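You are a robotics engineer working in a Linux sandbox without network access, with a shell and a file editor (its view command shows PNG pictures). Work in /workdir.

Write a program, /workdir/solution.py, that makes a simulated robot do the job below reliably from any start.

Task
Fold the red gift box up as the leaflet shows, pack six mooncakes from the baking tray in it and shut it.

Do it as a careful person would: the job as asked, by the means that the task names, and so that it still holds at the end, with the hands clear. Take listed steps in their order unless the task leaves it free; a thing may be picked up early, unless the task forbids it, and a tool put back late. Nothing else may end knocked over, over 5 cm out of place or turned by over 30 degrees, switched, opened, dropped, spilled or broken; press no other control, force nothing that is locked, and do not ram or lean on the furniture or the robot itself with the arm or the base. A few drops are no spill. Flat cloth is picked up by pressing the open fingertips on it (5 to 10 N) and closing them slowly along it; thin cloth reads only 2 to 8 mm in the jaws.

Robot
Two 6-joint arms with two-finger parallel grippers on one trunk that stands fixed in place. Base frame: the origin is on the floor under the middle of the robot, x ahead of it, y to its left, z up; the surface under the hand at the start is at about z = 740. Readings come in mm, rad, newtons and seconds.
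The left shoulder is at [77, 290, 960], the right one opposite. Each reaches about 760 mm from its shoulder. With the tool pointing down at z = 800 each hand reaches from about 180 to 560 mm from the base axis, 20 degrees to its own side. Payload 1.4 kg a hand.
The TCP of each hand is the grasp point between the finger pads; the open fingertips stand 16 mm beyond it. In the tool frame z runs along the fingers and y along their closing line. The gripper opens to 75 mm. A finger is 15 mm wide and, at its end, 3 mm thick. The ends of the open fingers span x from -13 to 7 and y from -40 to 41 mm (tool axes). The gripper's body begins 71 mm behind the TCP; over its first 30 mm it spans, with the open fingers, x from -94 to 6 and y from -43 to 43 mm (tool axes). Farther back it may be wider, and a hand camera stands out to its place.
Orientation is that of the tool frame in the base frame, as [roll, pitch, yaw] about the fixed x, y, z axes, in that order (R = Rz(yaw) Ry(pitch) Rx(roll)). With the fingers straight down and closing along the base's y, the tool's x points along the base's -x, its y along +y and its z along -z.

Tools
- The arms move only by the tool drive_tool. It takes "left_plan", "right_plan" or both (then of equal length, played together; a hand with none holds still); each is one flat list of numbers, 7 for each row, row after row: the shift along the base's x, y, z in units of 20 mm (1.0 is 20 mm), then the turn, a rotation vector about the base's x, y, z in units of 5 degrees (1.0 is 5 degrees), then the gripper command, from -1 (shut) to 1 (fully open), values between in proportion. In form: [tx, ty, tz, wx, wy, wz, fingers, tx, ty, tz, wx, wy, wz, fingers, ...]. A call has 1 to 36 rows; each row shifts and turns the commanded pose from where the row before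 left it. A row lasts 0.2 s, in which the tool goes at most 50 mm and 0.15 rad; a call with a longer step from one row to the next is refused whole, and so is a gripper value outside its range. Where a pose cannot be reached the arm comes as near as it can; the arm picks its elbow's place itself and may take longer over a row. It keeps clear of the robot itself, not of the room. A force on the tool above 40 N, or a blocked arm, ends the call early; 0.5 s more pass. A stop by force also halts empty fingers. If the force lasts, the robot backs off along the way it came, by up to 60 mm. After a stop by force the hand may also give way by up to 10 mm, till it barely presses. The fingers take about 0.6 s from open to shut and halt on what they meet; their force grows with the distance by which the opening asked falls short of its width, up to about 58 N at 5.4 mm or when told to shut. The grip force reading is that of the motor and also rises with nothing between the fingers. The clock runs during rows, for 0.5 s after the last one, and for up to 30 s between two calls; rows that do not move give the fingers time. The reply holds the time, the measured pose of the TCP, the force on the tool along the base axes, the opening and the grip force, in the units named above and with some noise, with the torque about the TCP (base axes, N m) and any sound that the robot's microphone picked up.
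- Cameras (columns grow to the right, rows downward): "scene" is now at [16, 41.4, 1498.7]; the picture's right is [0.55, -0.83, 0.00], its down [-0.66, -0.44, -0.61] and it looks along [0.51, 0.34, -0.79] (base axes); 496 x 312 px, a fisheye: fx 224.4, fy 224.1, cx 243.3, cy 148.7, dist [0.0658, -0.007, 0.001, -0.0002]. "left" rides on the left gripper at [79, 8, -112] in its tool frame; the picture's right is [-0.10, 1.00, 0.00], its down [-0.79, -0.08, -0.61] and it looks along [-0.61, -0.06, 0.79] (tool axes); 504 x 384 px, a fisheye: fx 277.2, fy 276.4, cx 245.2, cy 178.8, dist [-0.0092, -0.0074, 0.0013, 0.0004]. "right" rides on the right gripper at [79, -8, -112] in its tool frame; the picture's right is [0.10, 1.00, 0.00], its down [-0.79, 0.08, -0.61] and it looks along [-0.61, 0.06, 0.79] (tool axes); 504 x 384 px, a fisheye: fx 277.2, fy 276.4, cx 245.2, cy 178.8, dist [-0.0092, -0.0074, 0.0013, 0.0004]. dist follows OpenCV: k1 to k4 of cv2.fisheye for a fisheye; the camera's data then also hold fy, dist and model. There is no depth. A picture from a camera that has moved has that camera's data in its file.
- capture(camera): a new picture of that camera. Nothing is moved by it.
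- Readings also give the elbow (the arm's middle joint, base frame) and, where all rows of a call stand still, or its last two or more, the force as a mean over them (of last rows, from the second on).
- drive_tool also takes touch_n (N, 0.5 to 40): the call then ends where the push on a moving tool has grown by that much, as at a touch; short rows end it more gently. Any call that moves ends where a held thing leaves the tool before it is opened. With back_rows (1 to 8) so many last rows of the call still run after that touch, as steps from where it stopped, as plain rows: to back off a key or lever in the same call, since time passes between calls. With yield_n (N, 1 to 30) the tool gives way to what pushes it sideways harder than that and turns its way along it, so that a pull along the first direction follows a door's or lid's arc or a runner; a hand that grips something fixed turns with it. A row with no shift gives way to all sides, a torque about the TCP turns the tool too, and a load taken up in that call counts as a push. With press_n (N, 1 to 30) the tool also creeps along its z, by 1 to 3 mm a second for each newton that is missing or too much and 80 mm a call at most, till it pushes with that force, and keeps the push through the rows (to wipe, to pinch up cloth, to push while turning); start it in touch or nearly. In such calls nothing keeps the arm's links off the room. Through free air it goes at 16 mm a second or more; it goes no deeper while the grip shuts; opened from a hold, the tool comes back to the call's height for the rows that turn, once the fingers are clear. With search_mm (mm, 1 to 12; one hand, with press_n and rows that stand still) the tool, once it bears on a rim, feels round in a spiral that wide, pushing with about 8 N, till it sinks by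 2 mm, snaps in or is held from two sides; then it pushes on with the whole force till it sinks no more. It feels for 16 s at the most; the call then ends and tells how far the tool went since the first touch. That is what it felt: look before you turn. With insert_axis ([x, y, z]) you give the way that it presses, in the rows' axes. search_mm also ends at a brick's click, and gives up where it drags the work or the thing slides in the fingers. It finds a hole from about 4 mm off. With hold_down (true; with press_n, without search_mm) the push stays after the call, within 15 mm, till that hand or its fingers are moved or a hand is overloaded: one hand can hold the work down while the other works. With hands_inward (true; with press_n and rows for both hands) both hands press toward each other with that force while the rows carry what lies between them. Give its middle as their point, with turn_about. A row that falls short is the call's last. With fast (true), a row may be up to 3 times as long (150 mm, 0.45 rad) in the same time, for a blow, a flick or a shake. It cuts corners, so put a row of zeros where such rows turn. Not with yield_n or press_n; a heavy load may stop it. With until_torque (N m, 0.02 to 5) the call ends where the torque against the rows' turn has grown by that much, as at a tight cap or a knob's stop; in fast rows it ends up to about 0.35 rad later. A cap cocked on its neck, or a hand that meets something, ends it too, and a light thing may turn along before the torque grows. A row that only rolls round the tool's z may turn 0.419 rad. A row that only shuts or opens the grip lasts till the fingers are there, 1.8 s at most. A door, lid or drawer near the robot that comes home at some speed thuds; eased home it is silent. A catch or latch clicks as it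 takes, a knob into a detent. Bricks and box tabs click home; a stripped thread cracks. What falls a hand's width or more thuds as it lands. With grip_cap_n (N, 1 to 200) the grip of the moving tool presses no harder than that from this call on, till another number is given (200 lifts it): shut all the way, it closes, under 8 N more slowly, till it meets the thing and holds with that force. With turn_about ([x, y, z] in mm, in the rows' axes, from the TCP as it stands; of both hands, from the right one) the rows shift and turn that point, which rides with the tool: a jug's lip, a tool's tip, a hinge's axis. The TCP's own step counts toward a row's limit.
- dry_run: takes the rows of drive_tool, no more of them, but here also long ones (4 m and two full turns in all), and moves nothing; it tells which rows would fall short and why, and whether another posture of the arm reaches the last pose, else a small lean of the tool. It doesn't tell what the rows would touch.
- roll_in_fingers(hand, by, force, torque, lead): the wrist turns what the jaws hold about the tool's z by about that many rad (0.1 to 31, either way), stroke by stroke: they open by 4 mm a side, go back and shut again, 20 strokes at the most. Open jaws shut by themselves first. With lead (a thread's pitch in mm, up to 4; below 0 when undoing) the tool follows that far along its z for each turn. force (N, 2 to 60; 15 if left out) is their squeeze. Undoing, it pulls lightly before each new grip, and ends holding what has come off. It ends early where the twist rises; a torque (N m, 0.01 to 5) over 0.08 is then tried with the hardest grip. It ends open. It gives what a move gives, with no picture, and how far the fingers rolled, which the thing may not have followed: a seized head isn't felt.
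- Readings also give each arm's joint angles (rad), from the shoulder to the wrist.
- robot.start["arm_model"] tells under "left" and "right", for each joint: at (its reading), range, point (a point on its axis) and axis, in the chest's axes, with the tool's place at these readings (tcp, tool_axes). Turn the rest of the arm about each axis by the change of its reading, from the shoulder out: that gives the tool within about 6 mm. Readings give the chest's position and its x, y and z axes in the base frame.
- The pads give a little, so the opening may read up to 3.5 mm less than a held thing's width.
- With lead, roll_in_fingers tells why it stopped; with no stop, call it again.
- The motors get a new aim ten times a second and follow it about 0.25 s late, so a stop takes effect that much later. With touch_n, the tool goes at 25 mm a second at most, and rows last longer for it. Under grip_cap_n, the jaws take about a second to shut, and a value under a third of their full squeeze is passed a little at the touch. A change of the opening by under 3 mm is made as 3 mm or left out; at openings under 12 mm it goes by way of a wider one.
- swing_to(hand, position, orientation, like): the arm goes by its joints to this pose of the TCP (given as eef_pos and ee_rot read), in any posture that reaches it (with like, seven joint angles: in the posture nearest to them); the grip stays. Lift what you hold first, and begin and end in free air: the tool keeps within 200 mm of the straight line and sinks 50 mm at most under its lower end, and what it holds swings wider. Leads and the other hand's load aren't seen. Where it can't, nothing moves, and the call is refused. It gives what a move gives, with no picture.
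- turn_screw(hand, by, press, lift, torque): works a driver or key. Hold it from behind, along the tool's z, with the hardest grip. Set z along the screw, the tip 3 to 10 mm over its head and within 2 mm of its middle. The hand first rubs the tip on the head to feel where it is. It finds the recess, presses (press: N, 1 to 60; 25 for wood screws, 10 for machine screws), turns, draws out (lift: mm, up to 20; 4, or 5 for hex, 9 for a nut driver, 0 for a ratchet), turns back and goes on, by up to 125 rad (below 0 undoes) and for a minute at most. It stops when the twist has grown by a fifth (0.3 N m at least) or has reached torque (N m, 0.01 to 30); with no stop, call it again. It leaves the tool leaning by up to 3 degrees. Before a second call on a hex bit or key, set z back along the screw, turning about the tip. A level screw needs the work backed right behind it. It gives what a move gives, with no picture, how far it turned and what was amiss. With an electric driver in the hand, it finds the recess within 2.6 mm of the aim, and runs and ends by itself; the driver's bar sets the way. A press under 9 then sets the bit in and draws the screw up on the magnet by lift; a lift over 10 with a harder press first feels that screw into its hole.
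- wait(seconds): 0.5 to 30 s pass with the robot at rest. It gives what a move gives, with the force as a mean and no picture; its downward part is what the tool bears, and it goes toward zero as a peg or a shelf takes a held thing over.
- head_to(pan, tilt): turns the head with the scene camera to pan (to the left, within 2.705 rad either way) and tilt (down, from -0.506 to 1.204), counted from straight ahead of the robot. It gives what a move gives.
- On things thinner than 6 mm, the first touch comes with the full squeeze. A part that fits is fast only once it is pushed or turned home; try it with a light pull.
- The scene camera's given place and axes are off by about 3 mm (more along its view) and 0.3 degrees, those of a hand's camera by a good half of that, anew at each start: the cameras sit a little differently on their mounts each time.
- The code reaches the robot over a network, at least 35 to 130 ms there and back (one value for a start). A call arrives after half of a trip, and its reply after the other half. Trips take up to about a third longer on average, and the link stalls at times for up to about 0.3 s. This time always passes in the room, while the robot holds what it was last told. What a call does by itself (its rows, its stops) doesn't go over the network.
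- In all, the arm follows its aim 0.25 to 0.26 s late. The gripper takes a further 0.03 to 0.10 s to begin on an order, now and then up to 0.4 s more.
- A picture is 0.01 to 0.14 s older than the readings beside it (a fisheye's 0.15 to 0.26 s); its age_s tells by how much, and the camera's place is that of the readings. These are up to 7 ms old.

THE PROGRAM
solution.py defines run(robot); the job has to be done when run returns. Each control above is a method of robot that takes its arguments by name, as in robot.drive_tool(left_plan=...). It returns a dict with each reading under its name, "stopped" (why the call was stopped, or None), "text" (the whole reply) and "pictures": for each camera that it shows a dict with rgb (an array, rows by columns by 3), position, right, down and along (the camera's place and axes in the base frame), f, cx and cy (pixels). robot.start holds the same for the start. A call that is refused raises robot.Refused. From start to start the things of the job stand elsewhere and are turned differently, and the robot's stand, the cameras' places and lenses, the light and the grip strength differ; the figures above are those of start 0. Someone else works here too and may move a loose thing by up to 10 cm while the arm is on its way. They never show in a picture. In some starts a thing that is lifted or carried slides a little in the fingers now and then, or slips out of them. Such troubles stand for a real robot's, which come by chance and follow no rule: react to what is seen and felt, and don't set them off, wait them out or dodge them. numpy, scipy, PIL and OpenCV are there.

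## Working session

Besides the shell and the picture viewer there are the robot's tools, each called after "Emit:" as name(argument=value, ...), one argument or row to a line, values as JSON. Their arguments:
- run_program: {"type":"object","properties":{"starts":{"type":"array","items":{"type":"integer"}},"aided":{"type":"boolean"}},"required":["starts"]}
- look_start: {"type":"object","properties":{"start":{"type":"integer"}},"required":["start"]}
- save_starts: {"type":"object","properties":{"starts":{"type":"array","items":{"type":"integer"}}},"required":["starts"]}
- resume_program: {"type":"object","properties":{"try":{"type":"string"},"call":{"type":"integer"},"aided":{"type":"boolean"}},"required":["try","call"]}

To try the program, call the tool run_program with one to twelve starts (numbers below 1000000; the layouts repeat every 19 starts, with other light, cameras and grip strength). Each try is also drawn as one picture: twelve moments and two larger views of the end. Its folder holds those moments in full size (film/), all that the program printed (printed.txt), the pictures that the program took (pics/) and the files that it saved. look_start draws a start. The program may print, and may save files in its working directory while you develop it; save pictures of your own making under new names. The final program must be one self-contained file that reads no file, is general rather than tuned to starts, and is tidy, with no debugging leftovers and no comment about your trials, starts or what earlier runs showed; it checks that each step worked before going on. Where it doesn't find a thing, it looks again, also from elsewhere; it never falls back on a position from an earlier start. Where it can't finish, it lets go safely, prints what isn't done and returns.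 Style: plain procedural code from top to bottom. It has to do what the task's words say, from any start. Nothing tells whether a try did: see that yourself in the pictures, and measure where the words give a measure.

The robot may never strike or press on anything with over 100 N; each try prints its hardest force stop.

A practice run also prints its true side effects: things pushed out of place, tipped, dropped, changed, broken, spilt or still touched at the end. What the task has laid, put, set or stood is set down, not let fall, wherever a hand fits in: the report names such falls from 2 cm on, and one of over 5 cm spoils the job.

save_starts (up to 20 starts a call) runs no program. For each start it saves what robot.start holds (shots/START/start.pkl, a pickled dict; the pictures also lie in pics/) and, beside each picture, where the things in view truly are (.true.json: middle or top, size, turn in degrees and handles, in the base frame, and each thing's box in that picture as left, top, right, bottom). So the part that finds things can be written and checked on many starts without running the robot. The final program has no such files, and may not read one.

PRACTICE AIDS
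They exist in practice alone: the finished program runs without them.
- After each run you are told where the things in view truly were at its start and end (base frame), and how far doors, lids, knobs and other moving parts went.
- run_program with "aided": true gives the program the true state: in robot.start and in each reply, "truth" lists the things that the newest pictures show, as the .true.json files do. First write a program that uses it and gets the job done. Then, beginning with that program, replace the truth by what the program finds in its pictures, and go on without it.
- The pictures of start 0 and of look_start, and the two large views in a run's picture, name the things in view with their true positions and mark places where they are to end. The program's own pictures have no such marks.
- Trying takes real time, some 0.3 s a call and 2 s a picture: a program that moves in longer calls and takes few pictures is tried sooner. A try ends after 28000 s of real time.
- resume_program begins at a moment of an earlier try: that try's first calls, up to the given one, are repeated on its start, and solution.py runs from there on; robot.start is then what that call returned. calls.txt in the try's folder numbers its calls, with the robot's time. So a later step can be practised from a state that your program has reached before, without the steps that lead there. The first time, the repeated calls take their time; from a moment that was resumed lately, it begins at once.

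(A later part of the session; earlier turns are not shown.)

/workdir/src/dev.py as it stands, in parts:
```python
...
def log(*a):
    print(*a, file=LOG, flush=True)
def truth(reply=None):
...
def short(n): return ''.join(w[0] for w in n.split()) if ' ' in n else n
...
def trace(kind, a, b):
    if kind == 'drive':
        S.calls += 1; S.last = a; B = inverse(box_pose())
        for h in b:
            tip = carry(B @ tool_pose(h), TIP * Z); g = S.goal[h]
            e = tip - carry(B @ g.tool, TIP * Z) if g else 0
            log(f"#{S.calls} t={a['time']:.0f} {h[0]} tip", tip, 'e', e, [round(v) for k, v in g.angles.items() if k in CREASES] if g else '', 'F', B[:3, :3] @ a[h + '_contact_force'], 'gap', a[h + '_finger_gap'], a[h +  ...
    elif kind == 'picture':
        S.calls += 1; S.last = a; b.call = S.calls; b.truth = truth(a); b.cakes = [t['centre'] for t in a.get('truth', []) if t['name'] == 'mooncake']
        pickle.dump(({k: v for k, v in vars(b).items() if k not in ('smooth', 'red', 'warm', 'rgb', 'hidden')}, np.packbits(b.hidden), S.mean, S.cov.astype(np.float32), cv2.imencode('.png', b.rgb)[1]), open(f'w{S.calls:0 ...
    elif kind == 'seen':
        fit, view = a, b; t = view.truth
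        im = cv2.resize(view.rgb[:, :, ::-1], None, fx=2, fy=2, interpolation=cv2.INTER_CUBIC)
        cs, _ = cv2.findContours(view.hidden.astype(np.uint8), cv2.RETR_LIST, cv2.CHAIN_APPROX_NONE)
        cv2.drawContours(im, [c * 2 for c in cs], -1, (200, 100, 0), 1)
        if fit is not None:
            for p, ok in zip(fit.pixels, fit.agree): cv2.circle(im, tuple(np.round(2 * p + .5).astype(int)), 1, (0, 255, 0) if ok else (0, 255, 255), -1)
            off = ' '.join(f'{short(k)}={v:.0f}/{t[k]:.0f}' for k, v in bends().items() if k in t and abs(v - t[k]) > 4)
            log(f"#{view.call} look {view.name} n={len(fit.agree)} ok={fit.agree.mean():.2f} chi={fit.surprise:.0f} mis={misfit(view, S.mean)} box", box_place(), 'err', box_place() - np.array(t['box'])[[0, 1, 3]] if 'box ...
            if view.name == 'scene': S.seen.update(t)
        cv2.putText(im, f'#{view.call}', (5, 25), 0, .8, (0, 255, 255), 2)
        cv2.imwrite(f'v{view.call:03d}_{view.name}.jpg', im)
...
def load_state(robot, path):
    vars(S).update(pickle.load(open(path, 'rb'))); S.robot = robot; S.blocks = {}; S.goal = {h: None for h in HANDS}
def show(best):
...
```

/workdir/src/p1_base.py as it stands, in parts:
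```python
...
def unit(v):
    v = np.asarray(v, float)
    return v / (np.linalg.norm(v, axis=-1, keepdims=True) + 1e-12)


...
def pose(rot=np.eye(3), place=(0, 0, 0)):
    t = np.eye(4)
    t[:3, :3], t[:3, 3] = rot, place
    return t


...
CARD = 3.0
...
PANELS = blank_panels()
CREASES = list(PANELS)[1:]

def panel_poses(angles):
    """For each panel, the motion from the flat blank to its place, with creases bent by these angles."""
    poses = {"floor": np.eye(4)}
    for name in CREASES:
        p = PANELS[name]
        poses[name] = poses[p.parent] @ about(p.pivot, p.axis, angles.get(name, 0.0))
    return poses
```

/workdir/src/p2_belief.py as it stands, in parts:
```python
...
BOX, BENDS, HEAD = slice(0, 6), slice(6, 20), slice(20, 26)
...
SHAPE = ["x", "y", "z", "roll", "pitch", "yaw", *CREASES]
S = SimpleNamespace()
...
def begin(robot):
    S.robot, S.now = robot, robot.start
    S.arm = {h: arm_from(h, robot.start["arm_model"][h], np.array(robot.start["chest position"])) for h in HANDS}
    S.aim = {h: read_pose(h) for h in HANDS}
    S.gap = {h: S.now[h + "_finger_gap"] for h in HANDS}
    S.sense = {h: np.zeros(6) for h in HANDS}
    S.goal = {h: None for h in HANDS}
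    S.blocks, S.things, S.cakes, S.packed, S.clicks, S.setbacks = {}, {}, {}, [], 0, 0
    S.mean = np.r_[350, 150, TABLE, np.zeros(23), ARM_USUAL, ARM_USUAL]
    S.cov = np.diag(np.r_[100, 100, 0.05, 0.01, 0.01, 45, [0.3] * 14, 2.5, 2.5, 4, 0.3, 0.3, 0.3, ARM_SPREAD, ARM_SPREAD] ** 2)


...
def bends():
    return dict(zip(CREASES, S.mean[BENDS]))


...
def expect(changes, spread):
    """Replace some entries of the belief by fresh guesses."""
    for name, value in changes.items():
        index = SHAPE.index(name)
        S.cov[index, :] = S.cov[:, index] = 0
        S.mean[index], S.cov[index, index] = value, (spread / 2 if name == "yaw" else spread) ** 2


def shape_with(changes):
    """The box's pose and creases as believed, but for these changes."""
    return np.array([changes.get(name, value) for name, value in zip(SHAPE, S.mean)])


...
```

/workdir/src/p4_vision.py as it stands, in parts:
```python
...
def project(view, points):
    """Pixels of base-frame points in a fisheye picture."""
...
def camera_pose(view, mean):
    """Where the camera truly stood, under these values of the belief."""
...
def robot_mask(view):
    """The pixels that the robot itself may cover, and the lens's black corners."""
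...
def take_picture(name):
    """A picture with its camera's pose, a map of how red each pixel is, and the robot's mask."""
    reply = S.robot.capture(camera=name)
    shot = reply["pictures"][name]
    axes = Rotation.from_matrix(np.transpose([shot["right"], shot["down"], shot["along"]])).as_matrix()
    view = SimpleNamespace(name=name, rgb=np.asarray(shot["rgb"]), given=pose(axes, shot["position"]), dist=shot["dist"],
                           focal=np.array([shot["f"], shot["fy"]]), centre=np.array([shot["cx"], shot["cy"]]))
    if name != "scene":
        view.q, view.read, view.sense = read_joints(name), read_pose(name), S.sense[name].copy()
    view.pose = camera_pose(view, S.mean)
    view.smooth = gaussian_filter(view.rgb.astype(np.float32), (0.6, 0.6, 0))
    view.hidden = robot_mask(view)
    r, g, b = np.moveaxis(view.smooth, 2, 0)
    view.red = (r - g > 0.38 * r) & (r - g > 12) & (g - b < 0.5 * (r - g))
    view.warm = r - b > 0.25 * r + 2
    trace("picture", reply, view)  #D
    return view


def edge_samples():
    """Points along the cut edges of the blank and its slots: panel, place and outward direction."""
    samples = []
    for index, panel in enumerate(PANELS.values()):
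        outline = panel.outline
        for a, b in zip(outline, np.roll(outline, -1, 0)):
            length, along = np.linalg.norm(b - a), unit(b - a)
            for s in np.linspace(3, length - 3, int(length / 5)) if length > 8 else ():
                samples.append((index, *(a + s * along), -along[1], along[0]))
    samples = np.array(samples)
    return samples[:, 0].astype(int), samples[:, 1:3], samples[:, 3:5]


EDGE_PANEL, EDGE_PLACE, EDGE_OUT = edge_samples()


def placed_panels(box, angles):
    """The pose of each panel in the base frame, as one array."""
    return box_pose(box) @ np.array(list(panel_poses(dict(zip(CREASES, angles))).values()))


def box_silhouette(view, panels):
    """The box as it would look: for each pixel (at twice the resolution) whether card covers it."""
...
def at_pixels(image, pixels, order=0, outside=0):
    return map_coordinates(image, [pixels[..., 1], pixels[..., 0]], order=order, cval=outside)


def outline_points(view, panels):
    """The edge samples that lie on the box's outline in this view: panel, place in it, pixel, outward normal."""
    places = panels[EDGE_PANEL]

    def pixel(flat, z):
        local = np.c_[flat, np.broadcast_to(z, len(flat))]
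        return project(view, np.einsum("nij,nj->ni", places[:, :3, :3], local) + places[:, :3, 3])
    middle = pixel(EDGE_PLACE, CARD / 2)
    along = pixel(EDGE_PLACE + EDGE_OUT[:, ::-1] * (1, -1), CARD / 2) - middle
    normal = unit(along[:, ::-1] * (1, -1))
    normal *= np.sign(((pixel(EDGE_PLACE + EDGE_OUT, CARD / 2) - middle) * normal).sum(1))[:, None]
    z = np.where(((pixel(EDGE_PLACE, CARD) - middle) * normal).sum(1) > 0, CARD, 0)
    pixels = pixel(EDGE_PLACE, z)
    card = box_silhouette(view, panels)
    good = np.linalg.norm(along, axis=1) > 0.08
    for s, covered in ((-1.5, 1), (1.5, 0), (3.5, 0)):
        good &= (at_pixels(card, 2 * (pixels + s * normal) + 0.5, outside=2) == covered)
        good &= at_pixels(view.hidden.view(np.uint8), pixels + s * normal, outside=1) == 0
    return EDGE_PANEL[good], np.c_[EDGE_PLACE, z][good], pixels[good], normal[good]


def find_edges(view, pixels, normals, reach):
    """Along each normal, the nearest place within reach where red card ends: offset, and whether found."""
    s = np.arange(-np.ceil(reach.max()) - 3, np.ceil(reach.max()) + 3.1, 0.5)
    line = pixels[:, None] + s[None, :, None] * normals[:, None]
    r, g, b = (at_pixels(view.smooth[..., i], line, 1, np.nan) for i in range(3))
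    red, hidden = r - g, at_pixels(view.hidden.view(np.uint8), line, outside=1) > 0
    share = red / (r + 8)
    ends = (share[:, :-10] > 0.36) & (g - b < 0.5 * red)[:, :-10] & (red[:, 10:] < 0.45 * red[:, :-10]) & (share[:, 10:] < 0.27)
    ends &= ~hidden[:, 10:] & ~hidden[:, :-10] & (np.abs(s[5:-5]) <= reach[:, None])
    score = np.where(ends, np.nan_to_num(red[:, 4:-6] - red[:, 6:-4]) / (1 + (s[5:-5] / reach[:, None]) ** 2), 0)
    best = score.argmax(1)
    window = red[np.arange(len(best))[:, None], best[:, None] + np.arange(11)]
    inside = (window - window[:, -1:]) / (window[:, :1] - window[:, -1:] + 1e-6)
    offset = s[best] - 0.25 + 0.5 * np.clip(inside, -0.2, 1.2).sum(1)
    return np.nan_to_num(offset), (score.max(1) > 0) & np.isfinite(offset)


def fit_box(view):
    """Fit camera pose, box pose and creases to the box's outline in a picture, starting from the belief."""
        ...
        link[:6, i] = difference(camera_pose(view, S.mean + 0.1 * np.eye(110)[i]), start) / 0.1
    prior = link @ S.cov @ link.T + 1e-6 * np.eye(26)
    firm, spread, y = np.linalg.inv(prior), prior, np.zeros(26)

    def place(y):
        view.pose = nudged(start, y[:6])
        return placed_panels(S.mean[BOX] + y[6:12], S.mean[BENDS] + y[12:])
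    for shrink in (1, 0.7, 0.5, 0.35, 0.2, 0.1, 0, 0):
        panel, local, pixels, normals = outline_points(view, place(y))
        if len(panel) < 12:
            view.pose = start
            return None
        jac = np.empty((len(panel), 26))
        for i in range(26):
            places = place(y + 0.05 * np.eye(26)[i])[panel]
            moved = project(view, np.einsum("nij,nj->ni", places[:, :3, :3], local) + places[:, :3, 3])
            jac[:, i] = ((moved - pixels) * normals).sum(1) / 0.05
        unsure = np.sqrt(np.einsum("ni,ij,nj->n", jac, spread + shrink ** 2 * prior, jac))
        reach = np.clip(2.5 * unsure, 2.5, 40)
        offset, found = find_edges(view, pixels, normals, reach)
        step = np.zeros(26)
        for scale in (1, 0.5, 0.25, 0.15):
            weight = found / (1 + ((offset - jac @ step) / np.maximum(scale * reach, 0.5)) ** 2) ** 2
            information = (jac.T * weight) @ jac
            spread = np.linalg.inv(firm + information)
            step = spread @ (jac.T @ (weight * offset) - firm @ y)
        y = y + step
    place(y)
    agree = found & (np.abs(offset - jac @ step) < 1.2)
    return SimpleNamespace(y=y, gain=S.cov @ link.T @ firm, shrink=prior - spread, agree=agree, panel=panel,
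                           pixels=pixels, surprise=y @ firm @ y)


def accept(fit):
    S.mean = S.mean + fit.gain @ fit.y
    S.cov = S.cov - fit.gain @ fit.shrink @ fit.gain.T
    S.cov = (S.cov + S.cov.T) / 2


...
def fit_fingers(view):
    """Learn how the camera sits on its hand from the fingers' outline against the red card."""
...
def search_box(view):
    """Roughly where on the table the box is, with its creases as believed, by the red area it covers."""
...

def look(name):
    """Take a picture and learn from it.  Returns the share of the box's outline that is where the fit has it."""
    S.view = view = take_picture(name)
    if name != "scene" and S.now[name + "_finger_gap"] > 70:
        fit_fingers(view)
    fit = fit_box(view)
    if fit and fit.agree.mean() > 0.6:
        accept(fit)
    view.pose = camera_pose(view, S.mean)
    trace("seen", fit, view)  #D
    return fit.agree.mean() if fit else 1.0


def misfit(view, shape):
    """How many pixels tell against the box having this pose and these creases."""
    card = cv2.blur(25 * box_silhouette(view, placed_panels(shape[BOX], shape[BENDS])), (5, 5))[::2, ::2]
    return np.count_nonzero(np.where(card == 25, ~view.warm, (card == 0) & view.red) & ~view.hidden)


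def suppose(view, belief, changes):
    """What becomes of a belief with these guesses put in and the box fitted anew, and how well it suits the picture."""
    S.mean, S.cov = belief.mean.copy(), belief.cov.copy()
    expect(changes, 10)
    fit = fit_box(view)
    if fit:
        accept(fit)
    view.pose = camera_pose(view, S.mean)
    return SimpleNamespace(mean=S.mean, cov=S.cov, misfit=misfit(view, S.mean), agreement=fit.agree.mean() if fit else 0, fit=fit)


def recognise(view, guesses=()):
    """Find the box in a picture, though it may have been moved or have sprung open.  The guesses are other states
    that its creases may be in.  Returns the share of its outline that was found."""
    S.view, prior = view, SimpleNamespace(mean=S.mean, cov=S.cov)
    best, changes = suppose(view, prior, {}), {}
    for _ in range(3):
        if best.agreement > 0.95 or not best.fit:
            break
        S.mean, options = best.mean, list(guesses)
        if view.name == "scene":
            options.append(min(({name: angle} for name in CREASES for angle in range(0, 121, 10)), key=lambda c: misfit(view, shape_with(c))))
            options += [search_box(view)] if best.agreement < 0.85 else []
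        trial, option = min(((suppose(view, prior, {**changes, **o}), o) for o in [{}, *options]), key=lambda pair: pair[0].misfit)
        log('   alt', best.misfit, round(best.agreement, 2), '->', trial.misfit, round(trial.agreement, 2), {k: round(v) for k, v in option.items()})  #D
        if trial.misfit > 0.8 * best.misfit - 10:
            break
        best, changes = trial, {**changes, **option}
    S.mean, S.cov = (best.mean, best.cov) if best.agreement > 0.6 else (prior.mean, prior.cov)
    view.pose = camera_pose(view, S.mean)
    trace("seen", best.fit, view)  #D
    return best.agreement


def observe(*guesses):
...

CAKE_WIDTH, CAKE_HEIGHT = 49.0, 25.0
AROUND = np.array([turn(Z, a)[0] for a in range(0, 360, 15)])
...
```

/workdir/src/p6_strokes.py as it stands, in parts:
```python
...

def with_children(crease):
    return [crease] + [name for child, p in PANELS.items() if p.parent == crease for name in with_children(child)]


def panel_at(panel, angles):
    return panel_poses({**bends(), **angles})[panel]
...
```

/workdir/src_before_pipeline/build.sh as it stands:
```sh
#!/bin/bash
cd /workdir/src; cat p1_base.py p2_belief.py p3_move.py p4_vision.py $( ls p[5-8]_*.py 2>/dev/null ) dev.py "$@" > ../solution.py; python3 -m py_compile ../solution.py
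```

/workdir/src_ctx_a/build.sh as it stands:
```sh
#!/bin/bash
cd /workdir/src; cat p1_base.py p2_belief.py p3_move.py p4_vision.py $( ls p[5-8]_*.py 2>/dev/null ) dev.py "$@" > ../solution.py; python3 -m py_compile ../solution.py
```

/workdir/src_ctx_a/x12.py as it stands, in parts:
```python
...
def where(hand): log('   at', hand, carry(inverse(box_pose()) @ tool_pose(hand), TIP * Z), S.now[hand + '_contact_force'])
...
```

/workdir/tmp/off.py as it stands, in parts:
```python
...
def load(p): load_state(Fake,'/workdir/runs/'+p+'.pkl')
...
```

```bash
cd /workdir; cp -r src src_080; cd src; rm -f x*.py; python3 - <<'E'
s=open('p4_vision.py').read()
def rep(a,b,n=1):
    global s
    assert s.count(a)>=1,a
    s=s.replace(a,b,n)
rep('''    view.pose = camera_pose(view, S.mean)
    view.smooth = gaussian_filter(view.rgb.astype(np.float32), (0.6, 0.6, 0))
    view.hidden = robot_mask(view)
    r, g, b = np.moveaxis(view.smooth, 2, 0)
    view.red = (r - g > 0.38 * r) & (r - g > 12) & (g - b < 0.5 * (r - g))
    view.warm = r - b > 0.25 * r + 2
    trace("picture", reply, view)  #D
    return view
''','''    view.pose = camera_pose(view, S.mean)
    view.hidden = robot_mask(view)
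    trace("picture", reply, view)  #D
    return with_colours(view)


def with_colours(view):
    """Add maps of the red card and of its cut edges, which show as thin tan lines."""
    view.smooth = gaussian_filter(view.rgb.astype(np.float32), (0.6, 0.6, 0))
    r, g, b = np.moveaxis(view.smooth, 2, 0)
    view.red = (r - g > 0.38 * r) & (r - g > 12) & (g - b < 0.5 * (r - g))
    view.warm = r - b > 0.25 * r + 2
    tan = np.clip(gaussian_filter(60 + 500 * (g - b) / (r + 20), 0.8), 0, 255)
    near_card = cv2.dilate(view.red.view(np.uint8), np.ones((9, 9), np.uint8))
    view.lines = (tan - cv2.medianBlur(tan.astype(np.uint8), 19)) * near_card
    view.near_line = cv2.dilate(view.lines, np.ones((7, 7), np.uint8)) > LINE
    return view
''')
rep('''    """A picture with its camera's pose, a map of how red each pixel is, and the robot's mask."""''','''    """A picture with its camera's pose and the robot's mask."""''')
a=s.index('def edge_samples'); b=s.index('def placed_panels')
s=s[:a]+'''def edge_samples():
    """Points round each panel of the flat blank: panel, place, outward direction, and whether the card is cut there."""
    samples, outlines = [], [panel.outline.astype(np.float32) for panel in PANELS.values()]
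    for index, outline in enumerate(outlines):
        for a, b in zip(outline, np.roll(outline, -1, 0)):
            length, along = np.linalg.norm(b - a), unit(b - a)
            for s in np.linspace(3, length - 3, int(length / 5)) if length > 8 else ():
                place, out = a + s * along, along[::-1] * (-1, 1)
                samples.append((index, *place, *out, all(cv2.pointPolygonTest(each, tuple(place + out), False) < 0 for each in outlines)))
    samples = np.array(samples)
    return samples[:, 0].astype(int), samples[:, 1:3], samples[:, 3:5], samples[:, 5] > 0


EDGE_PANEL, EDGE_PLACE, EDGE_OUT, EDGE_CUT = edge_samples()
PANEL_LOW, PANEL_HIGH = (np.array([pick(panel.outline, 0) for panel in PANELS.values()]) for pick in (np.min, np.max))
LINE = 11      # the contrast from which a tan line counts


'''+s[b:]
a=s.index('def outline_points'); b=s.index('def find_edges')
s=s[:a]+'''def on_panels(places, local):
    """Points given each in its own panel's frame, in the base frame."""
    return np.einsum("nij,nj->ni", places[:, :3, :3], local) + places[:, :3, 3]


def in_sight(view, panels, points):
    """Whether no panel stands between the camera and each point."""
    eye, ends = (np.einsum("kji,...kj->...ki", panels[:, :3, :3], p[..., None, :] - panels[:, :3, 3]) for p in (view.pose[:3, 3], points))
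    way = unit(eye - ends)
    far = (CARD / 2 - ends[..., 2]) / (way[..., 2] + 1e-9)
    crossing = ends[..., :2] + far[..., None] * way[..., :2]
    return ~((far > 4) & (crossing > PANEL_LOW - 1).all(-1) & (crossing < PANEL_HIGH + 1).all(-1)).any(1)


def edge_points(view, panels):
    """The edge samples that show in this view, as the box's outline or as a tan line: panel, place in it, pixel,
    outward normal, and whether it is a line."""
    places = panels[EDGE_PANEL]

    def point(flat, z):
        return on_panels(places, np.c_[flat, np.broadcast_to(z, len(flat))])
    middle, outward = point(EDGE_PLACE, CARD / 2), point(EDGE_PLACE + EDGE_OUT, CARD / 2)
    centre, along = (project(view, p) for p in (middle, point(EDGE_PLACE + EDGE_OUT[:, ::-1] * (1, -1), CARD / 2)))
    normal = unit((along - centre)[:, ::-1] * (1, -1))
    normal *= np.sign(((project(view, outward) - centre) * normal).sum(1))[:, None]
    half_width = ((project(view, point(EDGE_PLACE, CARD)) - centre) * normal).sum(1)
    line = EDGE_CUT & (np.abs(half_width) > 0.9) & (((outward - middle) * (view.pose[:3, 3] - middle)).sum(1) > 0)
    z = np.where(line, CARD / 2, np.where(half_width > 0, CARD, 0))
    pixels, card = project(view, point(EDGE_PLACE, z)), box_silhouette(view, panels)
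    clear, outline = np.linalg.norm(along - centre, axis=1) > 0.08, True
    for s, covered in ((-1.5, 1), (1.5, 0), (3.5, 0)):
        outline &= at_pixels(card, 2 * (pixels + s * normal) + 0.5, outside=2) == covered
        clear &= at_pixels(view.hidden.view(np.uint8), pixels + s * normal, outside=1) == 0
    good = clear & np.where(line, in_sight(view, panels, middle), outline)
    return EDGE_PANEL[good], np.c_[EDGE_PLACE, z][good], pixels[good], normal[good], line[good]


def find_lines(view, pixels, normals, reach):
    """Along each normal, the nearest tan line within reach: offset, and whether found."""
    s = np.arange(-np.ceil(reach.max()) - 4, np.ceil(reach.max()) + 5)
    across = pixels[:, None] + s[None, :, None] * normals[:, None]
    strength = np.mean([at_pixels(view.lines, across + k * normals[:, None, ::-1] * (1, -1), 1) for k in (-2, 0, 2)], 0)
    score = np.where((strength > LINE) & (np.abs(s) <= reach[:, None]), np.sqrt(np.abs(strength)) / (1 + (s / reach[:, None]) ** 2), 0)
    best = np.clip(score.argmax(1), 4, len(s) - 5)
    window = strength[np.arange(len(best))[:, None], best[:, None] + np.arange(-4, 5)]
    weights = np.maximum(window - 0.5 * window.max(1, keepdims=True), 0) + 1e-6
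    return s[best] + weights @ np.arange(-4, 5) / weights.sum(1), score.max(1) > 0


'''+s[b:]
rep('''        panel, local, pixels, normals = outline_points(view, place(y))''','''        panel, local, pixels, normals, line = edge_points(view, place(y))''')
rep('''            places = place(y + 0.05 * np.eye(26)[i])[panel]
            moved = project(view, np.einsum("nij,nj->ni", places[:, :3, :3], local) + places[:, :3, 3])
''','''            moved = project(view, on_panels(place(y + 0.05 * np.eye(26)[i])[panel], local))
''')
rep('''        offset, found = find_edges(view, pixels, normals, reach)
        step = np.zeros(26)''','''        offset, found = np.where(line, find_lines(view, pixels, normals, reach), find_edges(view, pixels, normals, reach))
        step = np.zeros(26)''')
rep('''    agree = found & (np.abs(offset - jac @ step) < 1.2)''','''    agree = (found > 0) & (np.abs(offset - jac @ step) < 1.2 + 0.6 * line)''')
rep('''pixels=pixels, surprise=y @ firm @ y)''','''pixels=pixels, line=line, surprise=y @ firm @ y)''')
open('p4_vision.py','w').write(s)
E
./build.sh; cat > ../tmp/vt.py <<'E'
exec(open('/workdir/tmp/off.py').read())
sys.path.insert(0,'/workdir/tmp'); from wl import raw
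def getview(d,n):
    st=sorted(glob.glob(f'/workdir/runs/{d}/state_*.pkl'))[0]; load_state(Fake,st)
    v,h,m,c,rgb=raw(d,n); view=SimpleNamespace(**v); view.rgb=rgb; view.hidden=np.unpackbits(h)[:rgb.shape[0]*rgb.shape[1]].reshape(rgb.shape[:2])>0
    S.mean,S.cov=m.copy(),c.astype(float); S.cov=(S.cov+S.cov.T)/2+1e-7*np.eye(110); return with_colours(view)
def draw(view,fit):
    im=cv2.resize(view.rgb[:,:,::-1],None,fx=2,fy=2,interpolation=cv2.INTER_CUBIC)
    for p,ok,l in zip(fit.pixels,fit.agree,fit.line): cv2.circle(im,tuple(np.round(2*p+.5).astype(int)),2,((255,255,0) if l else (0,255,0)) if ok else ((255,0,255) if l else (0,255,255)),-1)
    return im
def offs(t,lim=4): return ' '.join(f'{short(k)}={v:.0f}/{t[k]:.0f}' for k,v in bends().items() if k in t and abs(v-t[k])>lim)
def pics(d,cam=('left','right')): return [int(os.path.basename(f)[1:4]) for f in sorted(glob.glob(f'/workdir/runs/{d}/w*.pkl')) if any(c in f for c in cam)]
E
cat > ../tmp/t1.py <<'E'
exec(open('/workdir/tmp/vt.py').read())
ims=[]
for d,n in [('080_start13',288),('080_start13',324),('080_start1',303),('080_start3',141)]:
    view=getview(d,n)
    for c in CREASES:
        if c in view.truth: expect({c:view.truth[c]+3},4)
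    t=time.time(); fit=fit_box(view); accept(fit); print(n,round(time.time()-t,2),fit.line.sum(),fit.agree[fit.line].mean().round(2),(~fit.line).sum(),fit.agree[~fit.line].mean().round(2),offs(view.truth,1.5))
    ims.append(cv2.resize(draw(view,fit),None,fx=.6,fy=.6,interpolation=cv2.INTER_AREA))
cv2.imwrite('/workdir/tmp/a.png',np.vstack([np.hstack(ims[:2]),np.hstack(ims[2:])]))
E
OMP_NUM_THREADS=1 python3 ../tmp/t1.py
```

```text
288 0.19 39 1.0 93 0.95 
324 0.18 21 0.9 120 1.0 front=2/0 lfe=94/90 rs=65/64
303 0.19 106 0.93 76 0.86 top=3/1 inner=4/1 back=2/-0
141 0.19 36 0.97 121 0.92 front=3/0 top=3/-0 lw=-1/1 rs=89/86 rfe=-8/-11 rbe=-8/-11
```

View /workdir/tmp/a.png

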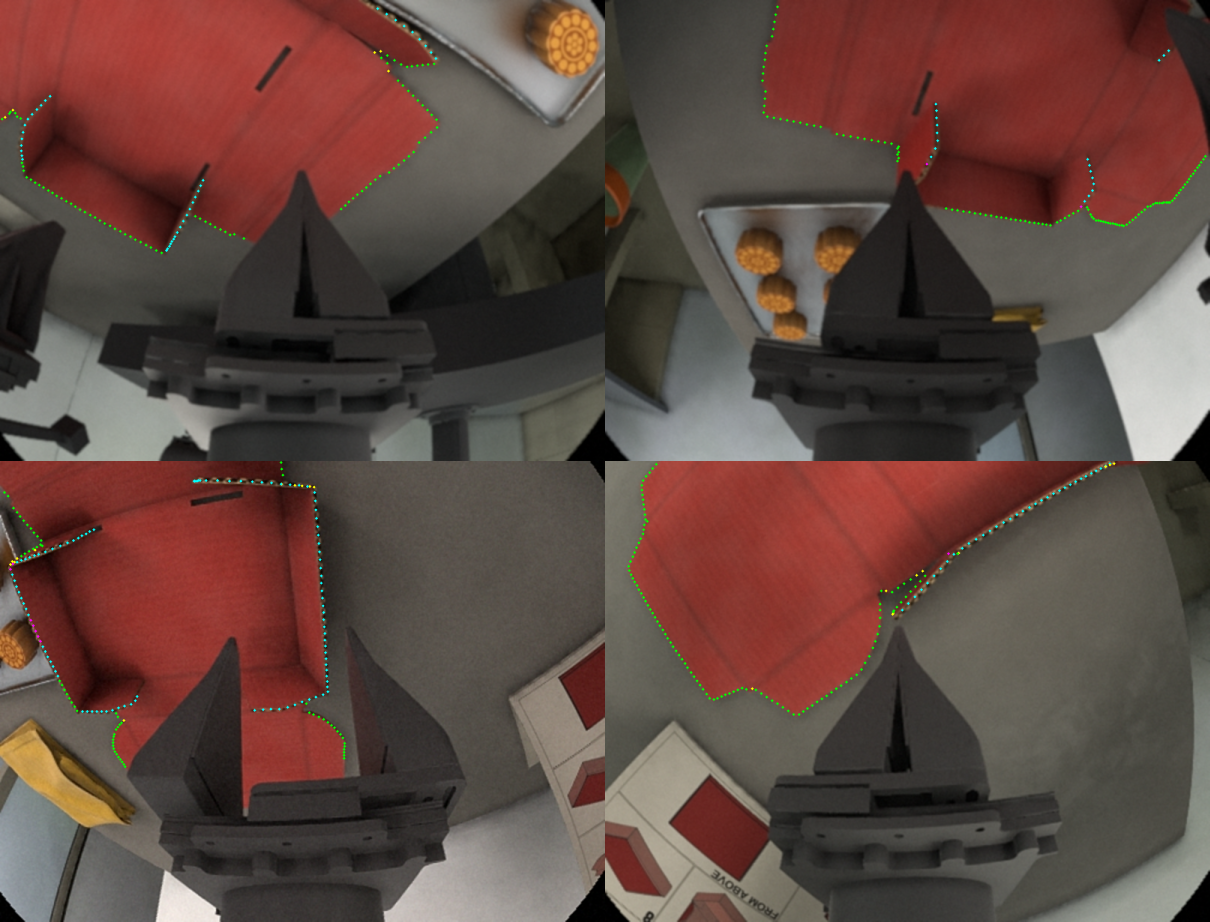

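```bash
cd /workdir/src; python3 - <<'E'
s=open('p4_vision.py').read()
def rep(a,b,n=1):
    global s
    assert s.count(a)>=1,a
    s=s.replace(a,b,n)
rep('''def edge_points(view, panels):
    """The edge samples that show in this view, as the box's outline or as a tan line: panel, place in it, pixel,
    outward normal, and whether it is a line."""
    places = panels[EDGE_PANEL]
''','''def edge_points(view, panels, card=None):
    """The edge samples that show in this view, as the box's outline or as a tan line: panel, place in it, pixel,
    outward normal, and whether it is a line."""
    places, card = panels[EDGE_PANEL], box_silhouette(view, panels) if card is None else card
''')
rep('''    pixels, card = project(view, point(EDGE_PLACE, z)), box_silhouette(view, panels)
''','''    pixels = project(view, point(EDGE_PLACE, z))
''')
a=s.index('def look(name)'); b=s.index('CAKE_WIDTH, CAKE_HEIGHT =')
s=s[:a]+'''def misfit(view, shape):
    """How much tells against the box having this pose and these creases, in square mm: card where there is none,
    red where no card is, and tan lines that are missing."""
    panels = placed_panels(shape[BOX], shape[BENDS])
    card = box_silhouette(view, panels)
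    *_, pixels, _, line = edge_points(view, panels, card)
    card = cv2.blur(25 * card, (5, 5))[::2, ::2]
    wrong = np.count_nonzero(np.where(card == 25, ~view.warm, (card == 0) & view.red) & ~view.hidden)
    lines = np.where(at_pixels(view.near_line.view(np.uint8), pixels[line]), -1, 1).sum()
    return wrong * (np.linalg.norm(view.given[:3, 3] - view.subject) / view.focal[0]) ** 2 + 25 * lines


def suppose(view, belief, changes):
    """What becomes of a belief with these guesses put in and the box fitted anew, and how well it suits the picture."""
    S.mean, S.cov = belief.mean.copy(), belief.cov.copy()
    expect(changes, 8)
    fit = fit_box(view)
    if fit:
        accept(fit)
    view.pose = camera_pose(view, S.mean)
    return SimpleNamespace(mean=S.mean, cov=S.cov, misfit=misfit(view, S.mean), agreement=fit.agree.mean() if fit else 0, fit=fit)


def sightings(fit, panels):
    """For the edge samples of these panels, whether each was found where the fit has it."""
    return fit.agree[np.isin(fit.panel, [list(PANELS).index(name) for name in panels])]


def other_angles(view, fit):
    """For panels whose edges are not where they are believed, the two best changes of a single crease."""
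    astray = [name for name in CREASES if 2 * np.count_nonzero(~sightings(fit, [name])) > max(len(sightings(fit, [name])), 5)]
    now, options = bends(), []
    for name in {*astray, *(PANELS[name].parent for name in astray)} - {"floor"}:
        options.append(min((misfit(view, shape_with({name: angle})) + abs(angle - now[name]), name, angle) for angle in range(-20, 126, 5)))
    return [{name: angle} for _, name, angle in sorted(options) if abs(angle - now[name]) > 4][:2]


def recognise(view, guesses=()):
    """Find the box in a picture and learn from it, though it may have been moved or have sprung open.  The guesses are
    other states that it may be in.  Returns the share of its edges that was found."""
    S.view, view.subject, prior = view, S.mean[:3], SimpleNamespace(mean=S.mean, cov=S.cov)
    best, changes = suppose(view, prior, {}), {}
    for _ in range(5):
        if not best.fit or best.agreement > 0.985:
            break
        S.mean, view.pose = best.mean, camera_pose(view, best.mean)
        options = [guess for guess in guesses if guess and not guess.keys() & changes.keys()]
        options += [search_box(view)] if view.name == "scene" and best.agreement < 0.8 and "x" not in changes else []
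        options += other_angles(view, best.fit) if best.agreement > 0.45 else []
        trials = [(suppose(view, prior, {**changes, **option}), option) for option in options]
        trial, option = min(trials, key=lambda pair: pair[0].misfit, default=(best, {}))
        if option: log('   alt', round(best.misfit), round(best.agreement, 2), '->', round(trial.misfit), round(trial.agreement, 2), {k: round(v) for k, v in option.items()})  #D
        if trial.misfit > best.misfit - 200:
            break
        best, changes = trial, {**changes, **option}
    S.mean, S.cov = (best.mean, best.cov) if best.agreement > 0.65 else (prior.mean, prior.cov)
    for name in CREASES if best.agreement > 0.65 else ():
        found = sightings(best.fit, with_children(name))
        S.evidence[name] = max(S.evidence[name] + (2 * found.sum() - len(found)) / (3 if view.name == "scene" else 1), 0)
    view.pose = camera_pose(view, S.mean)
    trace("seen", best.fit, view)  #D
    return best.agreement


def look(name, *guesses):
    view = take_picture(name)
    if name != "scene" and S.now[name + "_finger_gap"] > 70:
        fit_fingers(view)
    return recognise(view, guesses)


'''+s[b:]
open('p4_vision.py','w').write(s)
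s=open('p6_strokes.py').read()
t='''def with_children(crease):
    return [crease] + [name for child, p in PANELS.items() if p.parent == crease for name in with_children(child)]


'''
rep(t,''); open('p6_strokes.py','w').write(s)
s=open('p1_base.py').read()
rep('def panel_poses(angles):',t+'def panel_poses(angles):'); open('p1_base.py','w').write(s)
s=open('p2_belief.py').read()
rep('''    S.mean = np.r_[350''','''    S.evidence = dict.fromkeys(SHAPE, 0)
    S.mean = np.r_[350''')
open('p2_belief.py','w').write(s)
s=open('dev.py').read()
rep("vars(S).update(pickle.load(open(path, 'rb')))","S.evidence = dict.fromkeys(SHAPE, 0); vars(S).update(pickle.load(open(path, 'rb')))")
rep("mis={misfit(view, S.mean)}","mis={misfit(view, S.mean):.0f}")
rep("(0, 255, 0) if ok else (0, 255, 255), -1)","(0, 255, 0) if ok else (255, 0, 255), -1)")
open('dev.py','w').write(s)
E
./build.sh; cat > ../tmp/t1.py <<'E'
exec(open('/workdir/tmp/vt.py').read())
trace=lambda *a:0
d=sys.argv[1]; tt=0; nn=0
for n in pics(d,('left','right','scene')):
    if n<20: continue
    view=getview(d,n); 
    if not view.truth: continue
    b0=offs(view.truth,6); t=time.time(); S.evidence=dict.fromkeys(SHAPE,0)
    ok=recognise(view); tt+=time.time()-t; nn+=1
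    b1=offs(view.truth,6)
    ev=[short(k) for k in CREASES if k in view.truth and abs(bends()[k]-view.truth[k])>6 and S.evidence[k]>=6]
    if b1 or ok<.8: print(n,view.name[0],f'{ok:.2f}','|',b0,'|',b1,'| EV' if ev else '',*ev)
print('mean time',tt/nn,nn)
E
cd ..; for d in 080_start13 080_start3; do OMP_NUM_THREADS=1 python3 tmp/t1.py $d > tmp/o_$d.txt 2>&1 & done; wait; cut -c1-150 tmp/o_080_start13.txt; cut -c1-150 tmp/o_080_start3.txt | head -40
```

```text
21 l 0.41 |  |  
88 s 0.93 | lfe=-2/-13 lbe=-1/-13 | lfe=-2/-13 lbe=-1/-13 
90 l 0.94 | lfe=-1/-13 lbe=3/-13 | lfe=-1/-13 lbe=3/-13 
94 r 0.88 | lfe=-1/-13 lbe=3/-13 | lfe=-1/-13 lbe=3/-13 
118 r 0.93 | lfe=-1/-13 lbe=3/-13 rs=88/54 | lfe=-1/-13 lbe=3/-13 
121 s 1.00 | lfe=-1/-13 lbe=3/-13 | lbe=3/-13 
123 l 0.93 | lfe=-1/-13 lbe=3/-13 | lfe=-1/-13 lbe=3/-13 
127 r 0.94 | lfe=-1/-13 lbe=3/-13 | lfe=-1/-13 lbe=3/-13 
146 r 0.90 | lfe=-1/-13 lbe=3/-13 rfe=1/-12 rbe=-1/-12 | lfe=-1/-13 lbe=3/-13 
149 s 0.90 | lfe=-1/-13 lbe=3/-13 | lfe=-1/-13 lbe=3/-13 
151 r 0.79 | lfe=-1/-13 rfe=2/-12 | lfe=-1/-13 
152 s 0.91 | lfe=-1/-13 rfe=2/-12 | lfe=-1/-13 rfe=2/-12 
158 l 0.86 | lbe=3/-13 rfe=2/-12 | rfe=2/-12 
175 l 0.99 | ls=90/82 rfe=2/-12 | rfe=2/-12 
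178 s 0.90 | ls=90/82 lfe=-1/-13 | ls=90/82 lfe=-1/-13 | EV ls
180 r 0.81 | ls=90/82 lfe=-1/-13 rfe=2/-12 | ls=90/82 lfe=-1/-13 
184 l 0.92 | ls=90/82 lfe=-1/-13 rfe=2/-12 | ls=90/82 lfe=-1/-13 rfe=1/-12 
210 l 0.87 | ls=90/82 rfe=2/-12 | rfe=2/-12 
213 s 0.84 | ls=90/82 lfe=-1/-13 | ls=90/82 lfe=-1/-13 | EV ls
215 l 0.93 | ls=90/82 lfe=-1/-13 | lfe=-1/-13 
220 l 0.93 | lfe=-1/-13 | lfe=-1/-13 
222 s 0.90 | lfe=-1/-13 | lfe=-1/-13 
230 l 0.67 | lfe=-1/-13 rfe=2/-12 | lfe=-1/-13 rfe=2/-12 
252 l 0.81 | ls=90/81 rfe=2/-12 | rfe=2/-12 
255 s 0.87 | ls=90/81 | ls=89/81 | EV ls
257 l 0.78 | ls=89/81 | ls=89/81 | EV ls
261 r 0.89 | ls=89/81 rfe=2/-12 | ls=89/81 | EV ls
288 r 0.84 | ls=89/81 rs=88/59 rfe=91/-7 | ls=88/81 rs=-28/59 rfe=-29/-7 | EV ls
291 s 0.94 | ls=89/81 | ls=88/81 | EV ls
293 l 0.75 | ls=88/81 | ls=88/81 | EV ls
298 l 0.73 |  |  
340 l 0.72 |  |  
mean time 1.1367467871883459 57
32 s 1.00 |  | ls=6/12 | EV ls
76 l 0.94 | lfe=0/-14 lbe=0/-14 | lfe=-0/-14 lbe=0/-14 
79 s 0.93 | lfe=0/-14 lbe=0/-14 | lfe=-0/-14 lbe=0/-14 
81 l 0.96 | lfe=-1/-14 lbe=0/-14 | lfe=-0/-14 lbe=1/-14 
85 r 0.84 | lfe=-1/-14 lbe=0/-14 | lfe=-2/-14 lbe=1/-14 
105 r 0.37 | lfe=-1/-14 lbe=1/-14 rs=88/45 | lfe=-1/-14 lbe=1/-14 rs=88/45 
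108 s 0.92 | lfe=-1/-14 lbe=1/-14 | lfe=-2/-14 lbe=1/-14 
110 l 0.95 | lfe=-2/-14 lbe=0/-14 | lfe=-2/-14 lbe=0/-14 
114 r 0.93 | lfe=-2/-14 lbe=0/-14 | lfe=-3/-14 lbe=0/-14 
132 r 0.90 | lfe=-3/-14 lbe=0/-14 rfe=0/-11 rbe=1/-11 | lfe=-4/-14 lbe=0/-14 rfe=0/-11 
135 s 0.92 | lfe=-3/-14 lbe=0/-14 | lfe=-3/-14 lbe=0/-14 
137 r 0.92 | rfe=2/-11 rbe=1/-11 | rfe=1/-11 
141 l 0.90 | lbe=-0/-14 rfe=1/-11 rbe=2/-11 | rfe=2/-11 rbe=2/-11 
165 s 0.91 | lfe=-5/-14 lbe=89/-1 | lfe=-5/-14 lbe=89/-1 
167 l 0.68 | lfe=-5/-14 lbe=89/-1 | lfe=-5/-14 
171 r 0.66 | lfe=-5/-14 lbe=89/-1 rbe=2/-11 | lfe=-5/-14 lbe=89/-1 
193 r 0.96 | lfe=-5/-14 lbe=89/-1 rs=89/69 rbe=89/-10 | lfe=-5/-14 rbe=7/-10 
196 s 0.88 | lfe=-5/-14 lbe=89/-1 | lfe=-5/-14 lbe=89/-1 
198 r 0.93 | rfe=2/-9 rbe=89/-10 | rfe=2/-9 
202 l 0.92 | lfe=-5/-14 rfe=2/-9 rbe=89/-10 | rfe=2/-9 rbe=63/-10 
241 l 0.84 | lfe=91/24 rfe=2/-9 rbe=64/-8 | rfe=2/-9 rbe=64/-8 
244 s 0.91 | lfe=91/24 lbe=89/-2 | lfe=91/24 lbe=89/-2 
246 l 0.88 | lfe=91/24 lbe=89/-2 | lfe=91/24 
250 r 0.83 | lfe=91/24 lbe=89/-2 rfe=2/-9 | lfe=91/24 lbe=76/-2 
269 r 0.97 | lfe=91/24 lbe=76/-2 | lbe=45/-2 
272 s 0.91 | lfe=91/24 lbe=76/-2 | lfe=91/24 lbe=76/-2 
274 l 0.75 | lfe=91/24 lbe=76/-2 | lfe=93/24 
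279 l 0.94 | lfe=91/24 lbe=76/-2 | lfe=92/24 
281 s 0.97 | lfe=91/24 lbe=76/-2 | lfe=90/24 lbe=76/-2 
290 l 0.82 | rs=75/87 rbe=66/-8 | rs=78/87 | EV rs
292 s 0.93 | ls=90/67 lfe=90/49 lbe=76/-2 | ls=77/67 lfe=90/49 lbe=76/-2 | EV ls
294 l 0.81 | ls=74/67 lfe=91/49 lbe=76/-2 | lfe=90/49 
295 s 0.93 | lfe=91/49 lbe=76/-2 | lfe=91/49 lbe=76/-2 
301 r 0.29 | front=29/4 lfe=91/42 lbe=76/-2 | front=29/4 lfe=91/42 lbe=76/-2 
302 s 0.91 | front=29/4 lfe=91/42 lbe=76/-2 | front=29/4 top=-20/1 inner=-20/1 lfe=91/42 lbe=76/-2 
328 r 0.81 | front=90/8 top=90/1 inner=90/1 ls=74/83 lfe=91/36 lbe=76/-2 rfe=89/96 | front=-3/8 top=73/1 inner=-32/1 ls=70/83 lfe=91/36 lbe=60/-2 | EV
331 s 0.93 | front=90/8 ls=74/83 lfe=91/36 lbe=76/-2 | front=-28/8 lfe=91/36 lbe=76/-2 | EV front
333 l 0.91 | rfe=89/96 rbe=66/-8 | rfe=89/96 
342 s 0.94 | ls=86/68 lfe=90/51 lbe=76/-2 | ls=74/68 lfe=91/51 lbe=76/-2 | EV ls
344 l 0.77 | lfe=91/51 lbe=76/-2 rfe=88/94 | lfe=90/51 
```

```bash
cd /workdir; cat > tmp/t2.py <<'E'
exec(open('/workdir/tmp/vt.py').read())
trace=lambda *a:0; log=print
ims=[]
for a in sys.argv[1:]:
    d,n=a.split(':'); d='080_start'+d if len(d)<3 else d; view=getview(d,int(n)); view.subject=S.mean[:3]
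    print(a, offs(view.truth,5)); prior=SimpleNamespace(mean=S.mean,cov=S.cov)
    b=suppose(view,prior,{}); ims.append(cv2.resize(draw(view,b.fit),(605,460),interpolation=cv2.INTER_AREA))
    print('  ',[(short(c),int(sightings(b.fit,[c]).sum()),len(sightings(b.fit,[c]))) for c in CREASES if len(sightings(b.fit,[c]))], round(b.misfit))
    t=suppose(view,prior,{k:v for k,v in view.truth.items() if k in CREASES and abs(v-bends()[k])>5}); print('   truth',round(t.misfit),round(t.agreement,2))
    S.mean,S.cov=prior.mean,prior.cov; recognise(view); print('   ->',offs(view.truth,5))
while len(ims)%2: ims.append(0*ims[0])
cv2.imwrite('/workdir/tmp/a.png',np.vstack([np.hstack(ims[i:i+2]) for i in range(0,len(ims),2)]))
E
OMP_NUM_THREADS=1 python3 tmp/t2.py 13:293 3:171 3:241 13:288
```

```text
13:293 ls=88/81
   [('front', 0, 1), ('inner', 1, 1), ('back', 6, 14), ('lid', 1, 1), ('ls', 33, 67), ('lfe', 11, 11), ('lbe', 5, 7), ('lw', 14, 14), ('rs', 27, 27), ('rfe', 5, 6), ('rbe', 15, 16), ('rw', 23, 23)] 2545
   truth 2065 0.88
   -> ls=88/81
3:171 lfe=-5/-14 lbe=89/-1 rbe=2/-11
   [('front', 0, 1), ('back', 0, 1), ('lid', 5, 6), ('flap', 48, 48), ('lw', 8, 8), ('rs', 24, 56), ('rfe', 1, 1), ('rbe', 11, 25), ('rw', 8, 13)] 972
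   truth 972 0.66
   alt 972 0.66 -> 789 0.71 {'right side': 85}
   -> lfe=-5/-14 lbe=89/-1
3:241 lfe=91/24 rfe=2/-9 rbe=64/-8
   [('front', 10, 10), ('inner', 39, 39), ('back', 6, 7), ('ls', 38, 56), ('lfe', 2, 11), ('lbe', 1, 10), ('rs', 22, 22), ('rbe', 2, 10), ('rw', 13, 13)] -351
   truth -721 0.85
   alt -351 0.76 -> -557 0.8 {'left front ear': 25}
   alt -557 0.8 -> -808 0.84 {'left back ear': 10}
   alt -808 0.84 -> -967 0.88 {'right back ear': -5}
   -> rfe=2/-9 rbe=64/-8
13:288 ls=89/81 rs=88/59 rfe=91/-7
   [('front', 12, 20), ('inner', 30, 30), ('back', 0, 4), ('lid', 0, 1), ('ls', 29, 29), ('lfe', 16, 17), ('lbe', 11, 16), ('lw', 3, 3), ('rs', 0, 8), ('rfe', 0, 11), ('rbe', 0, 1)] 1466
   truth -948 0.97
   alt 1466 0.72 -> 351 0.72 {'right front ear': -20}
   alt 351 0.72 -> -159 0.84 {'right side': -20}
   alt -159 0.84 -> -257 0.82 {'right front ear': -10}
   -> ls=88/81 rs=-28/59 rfe=-29/-7
```

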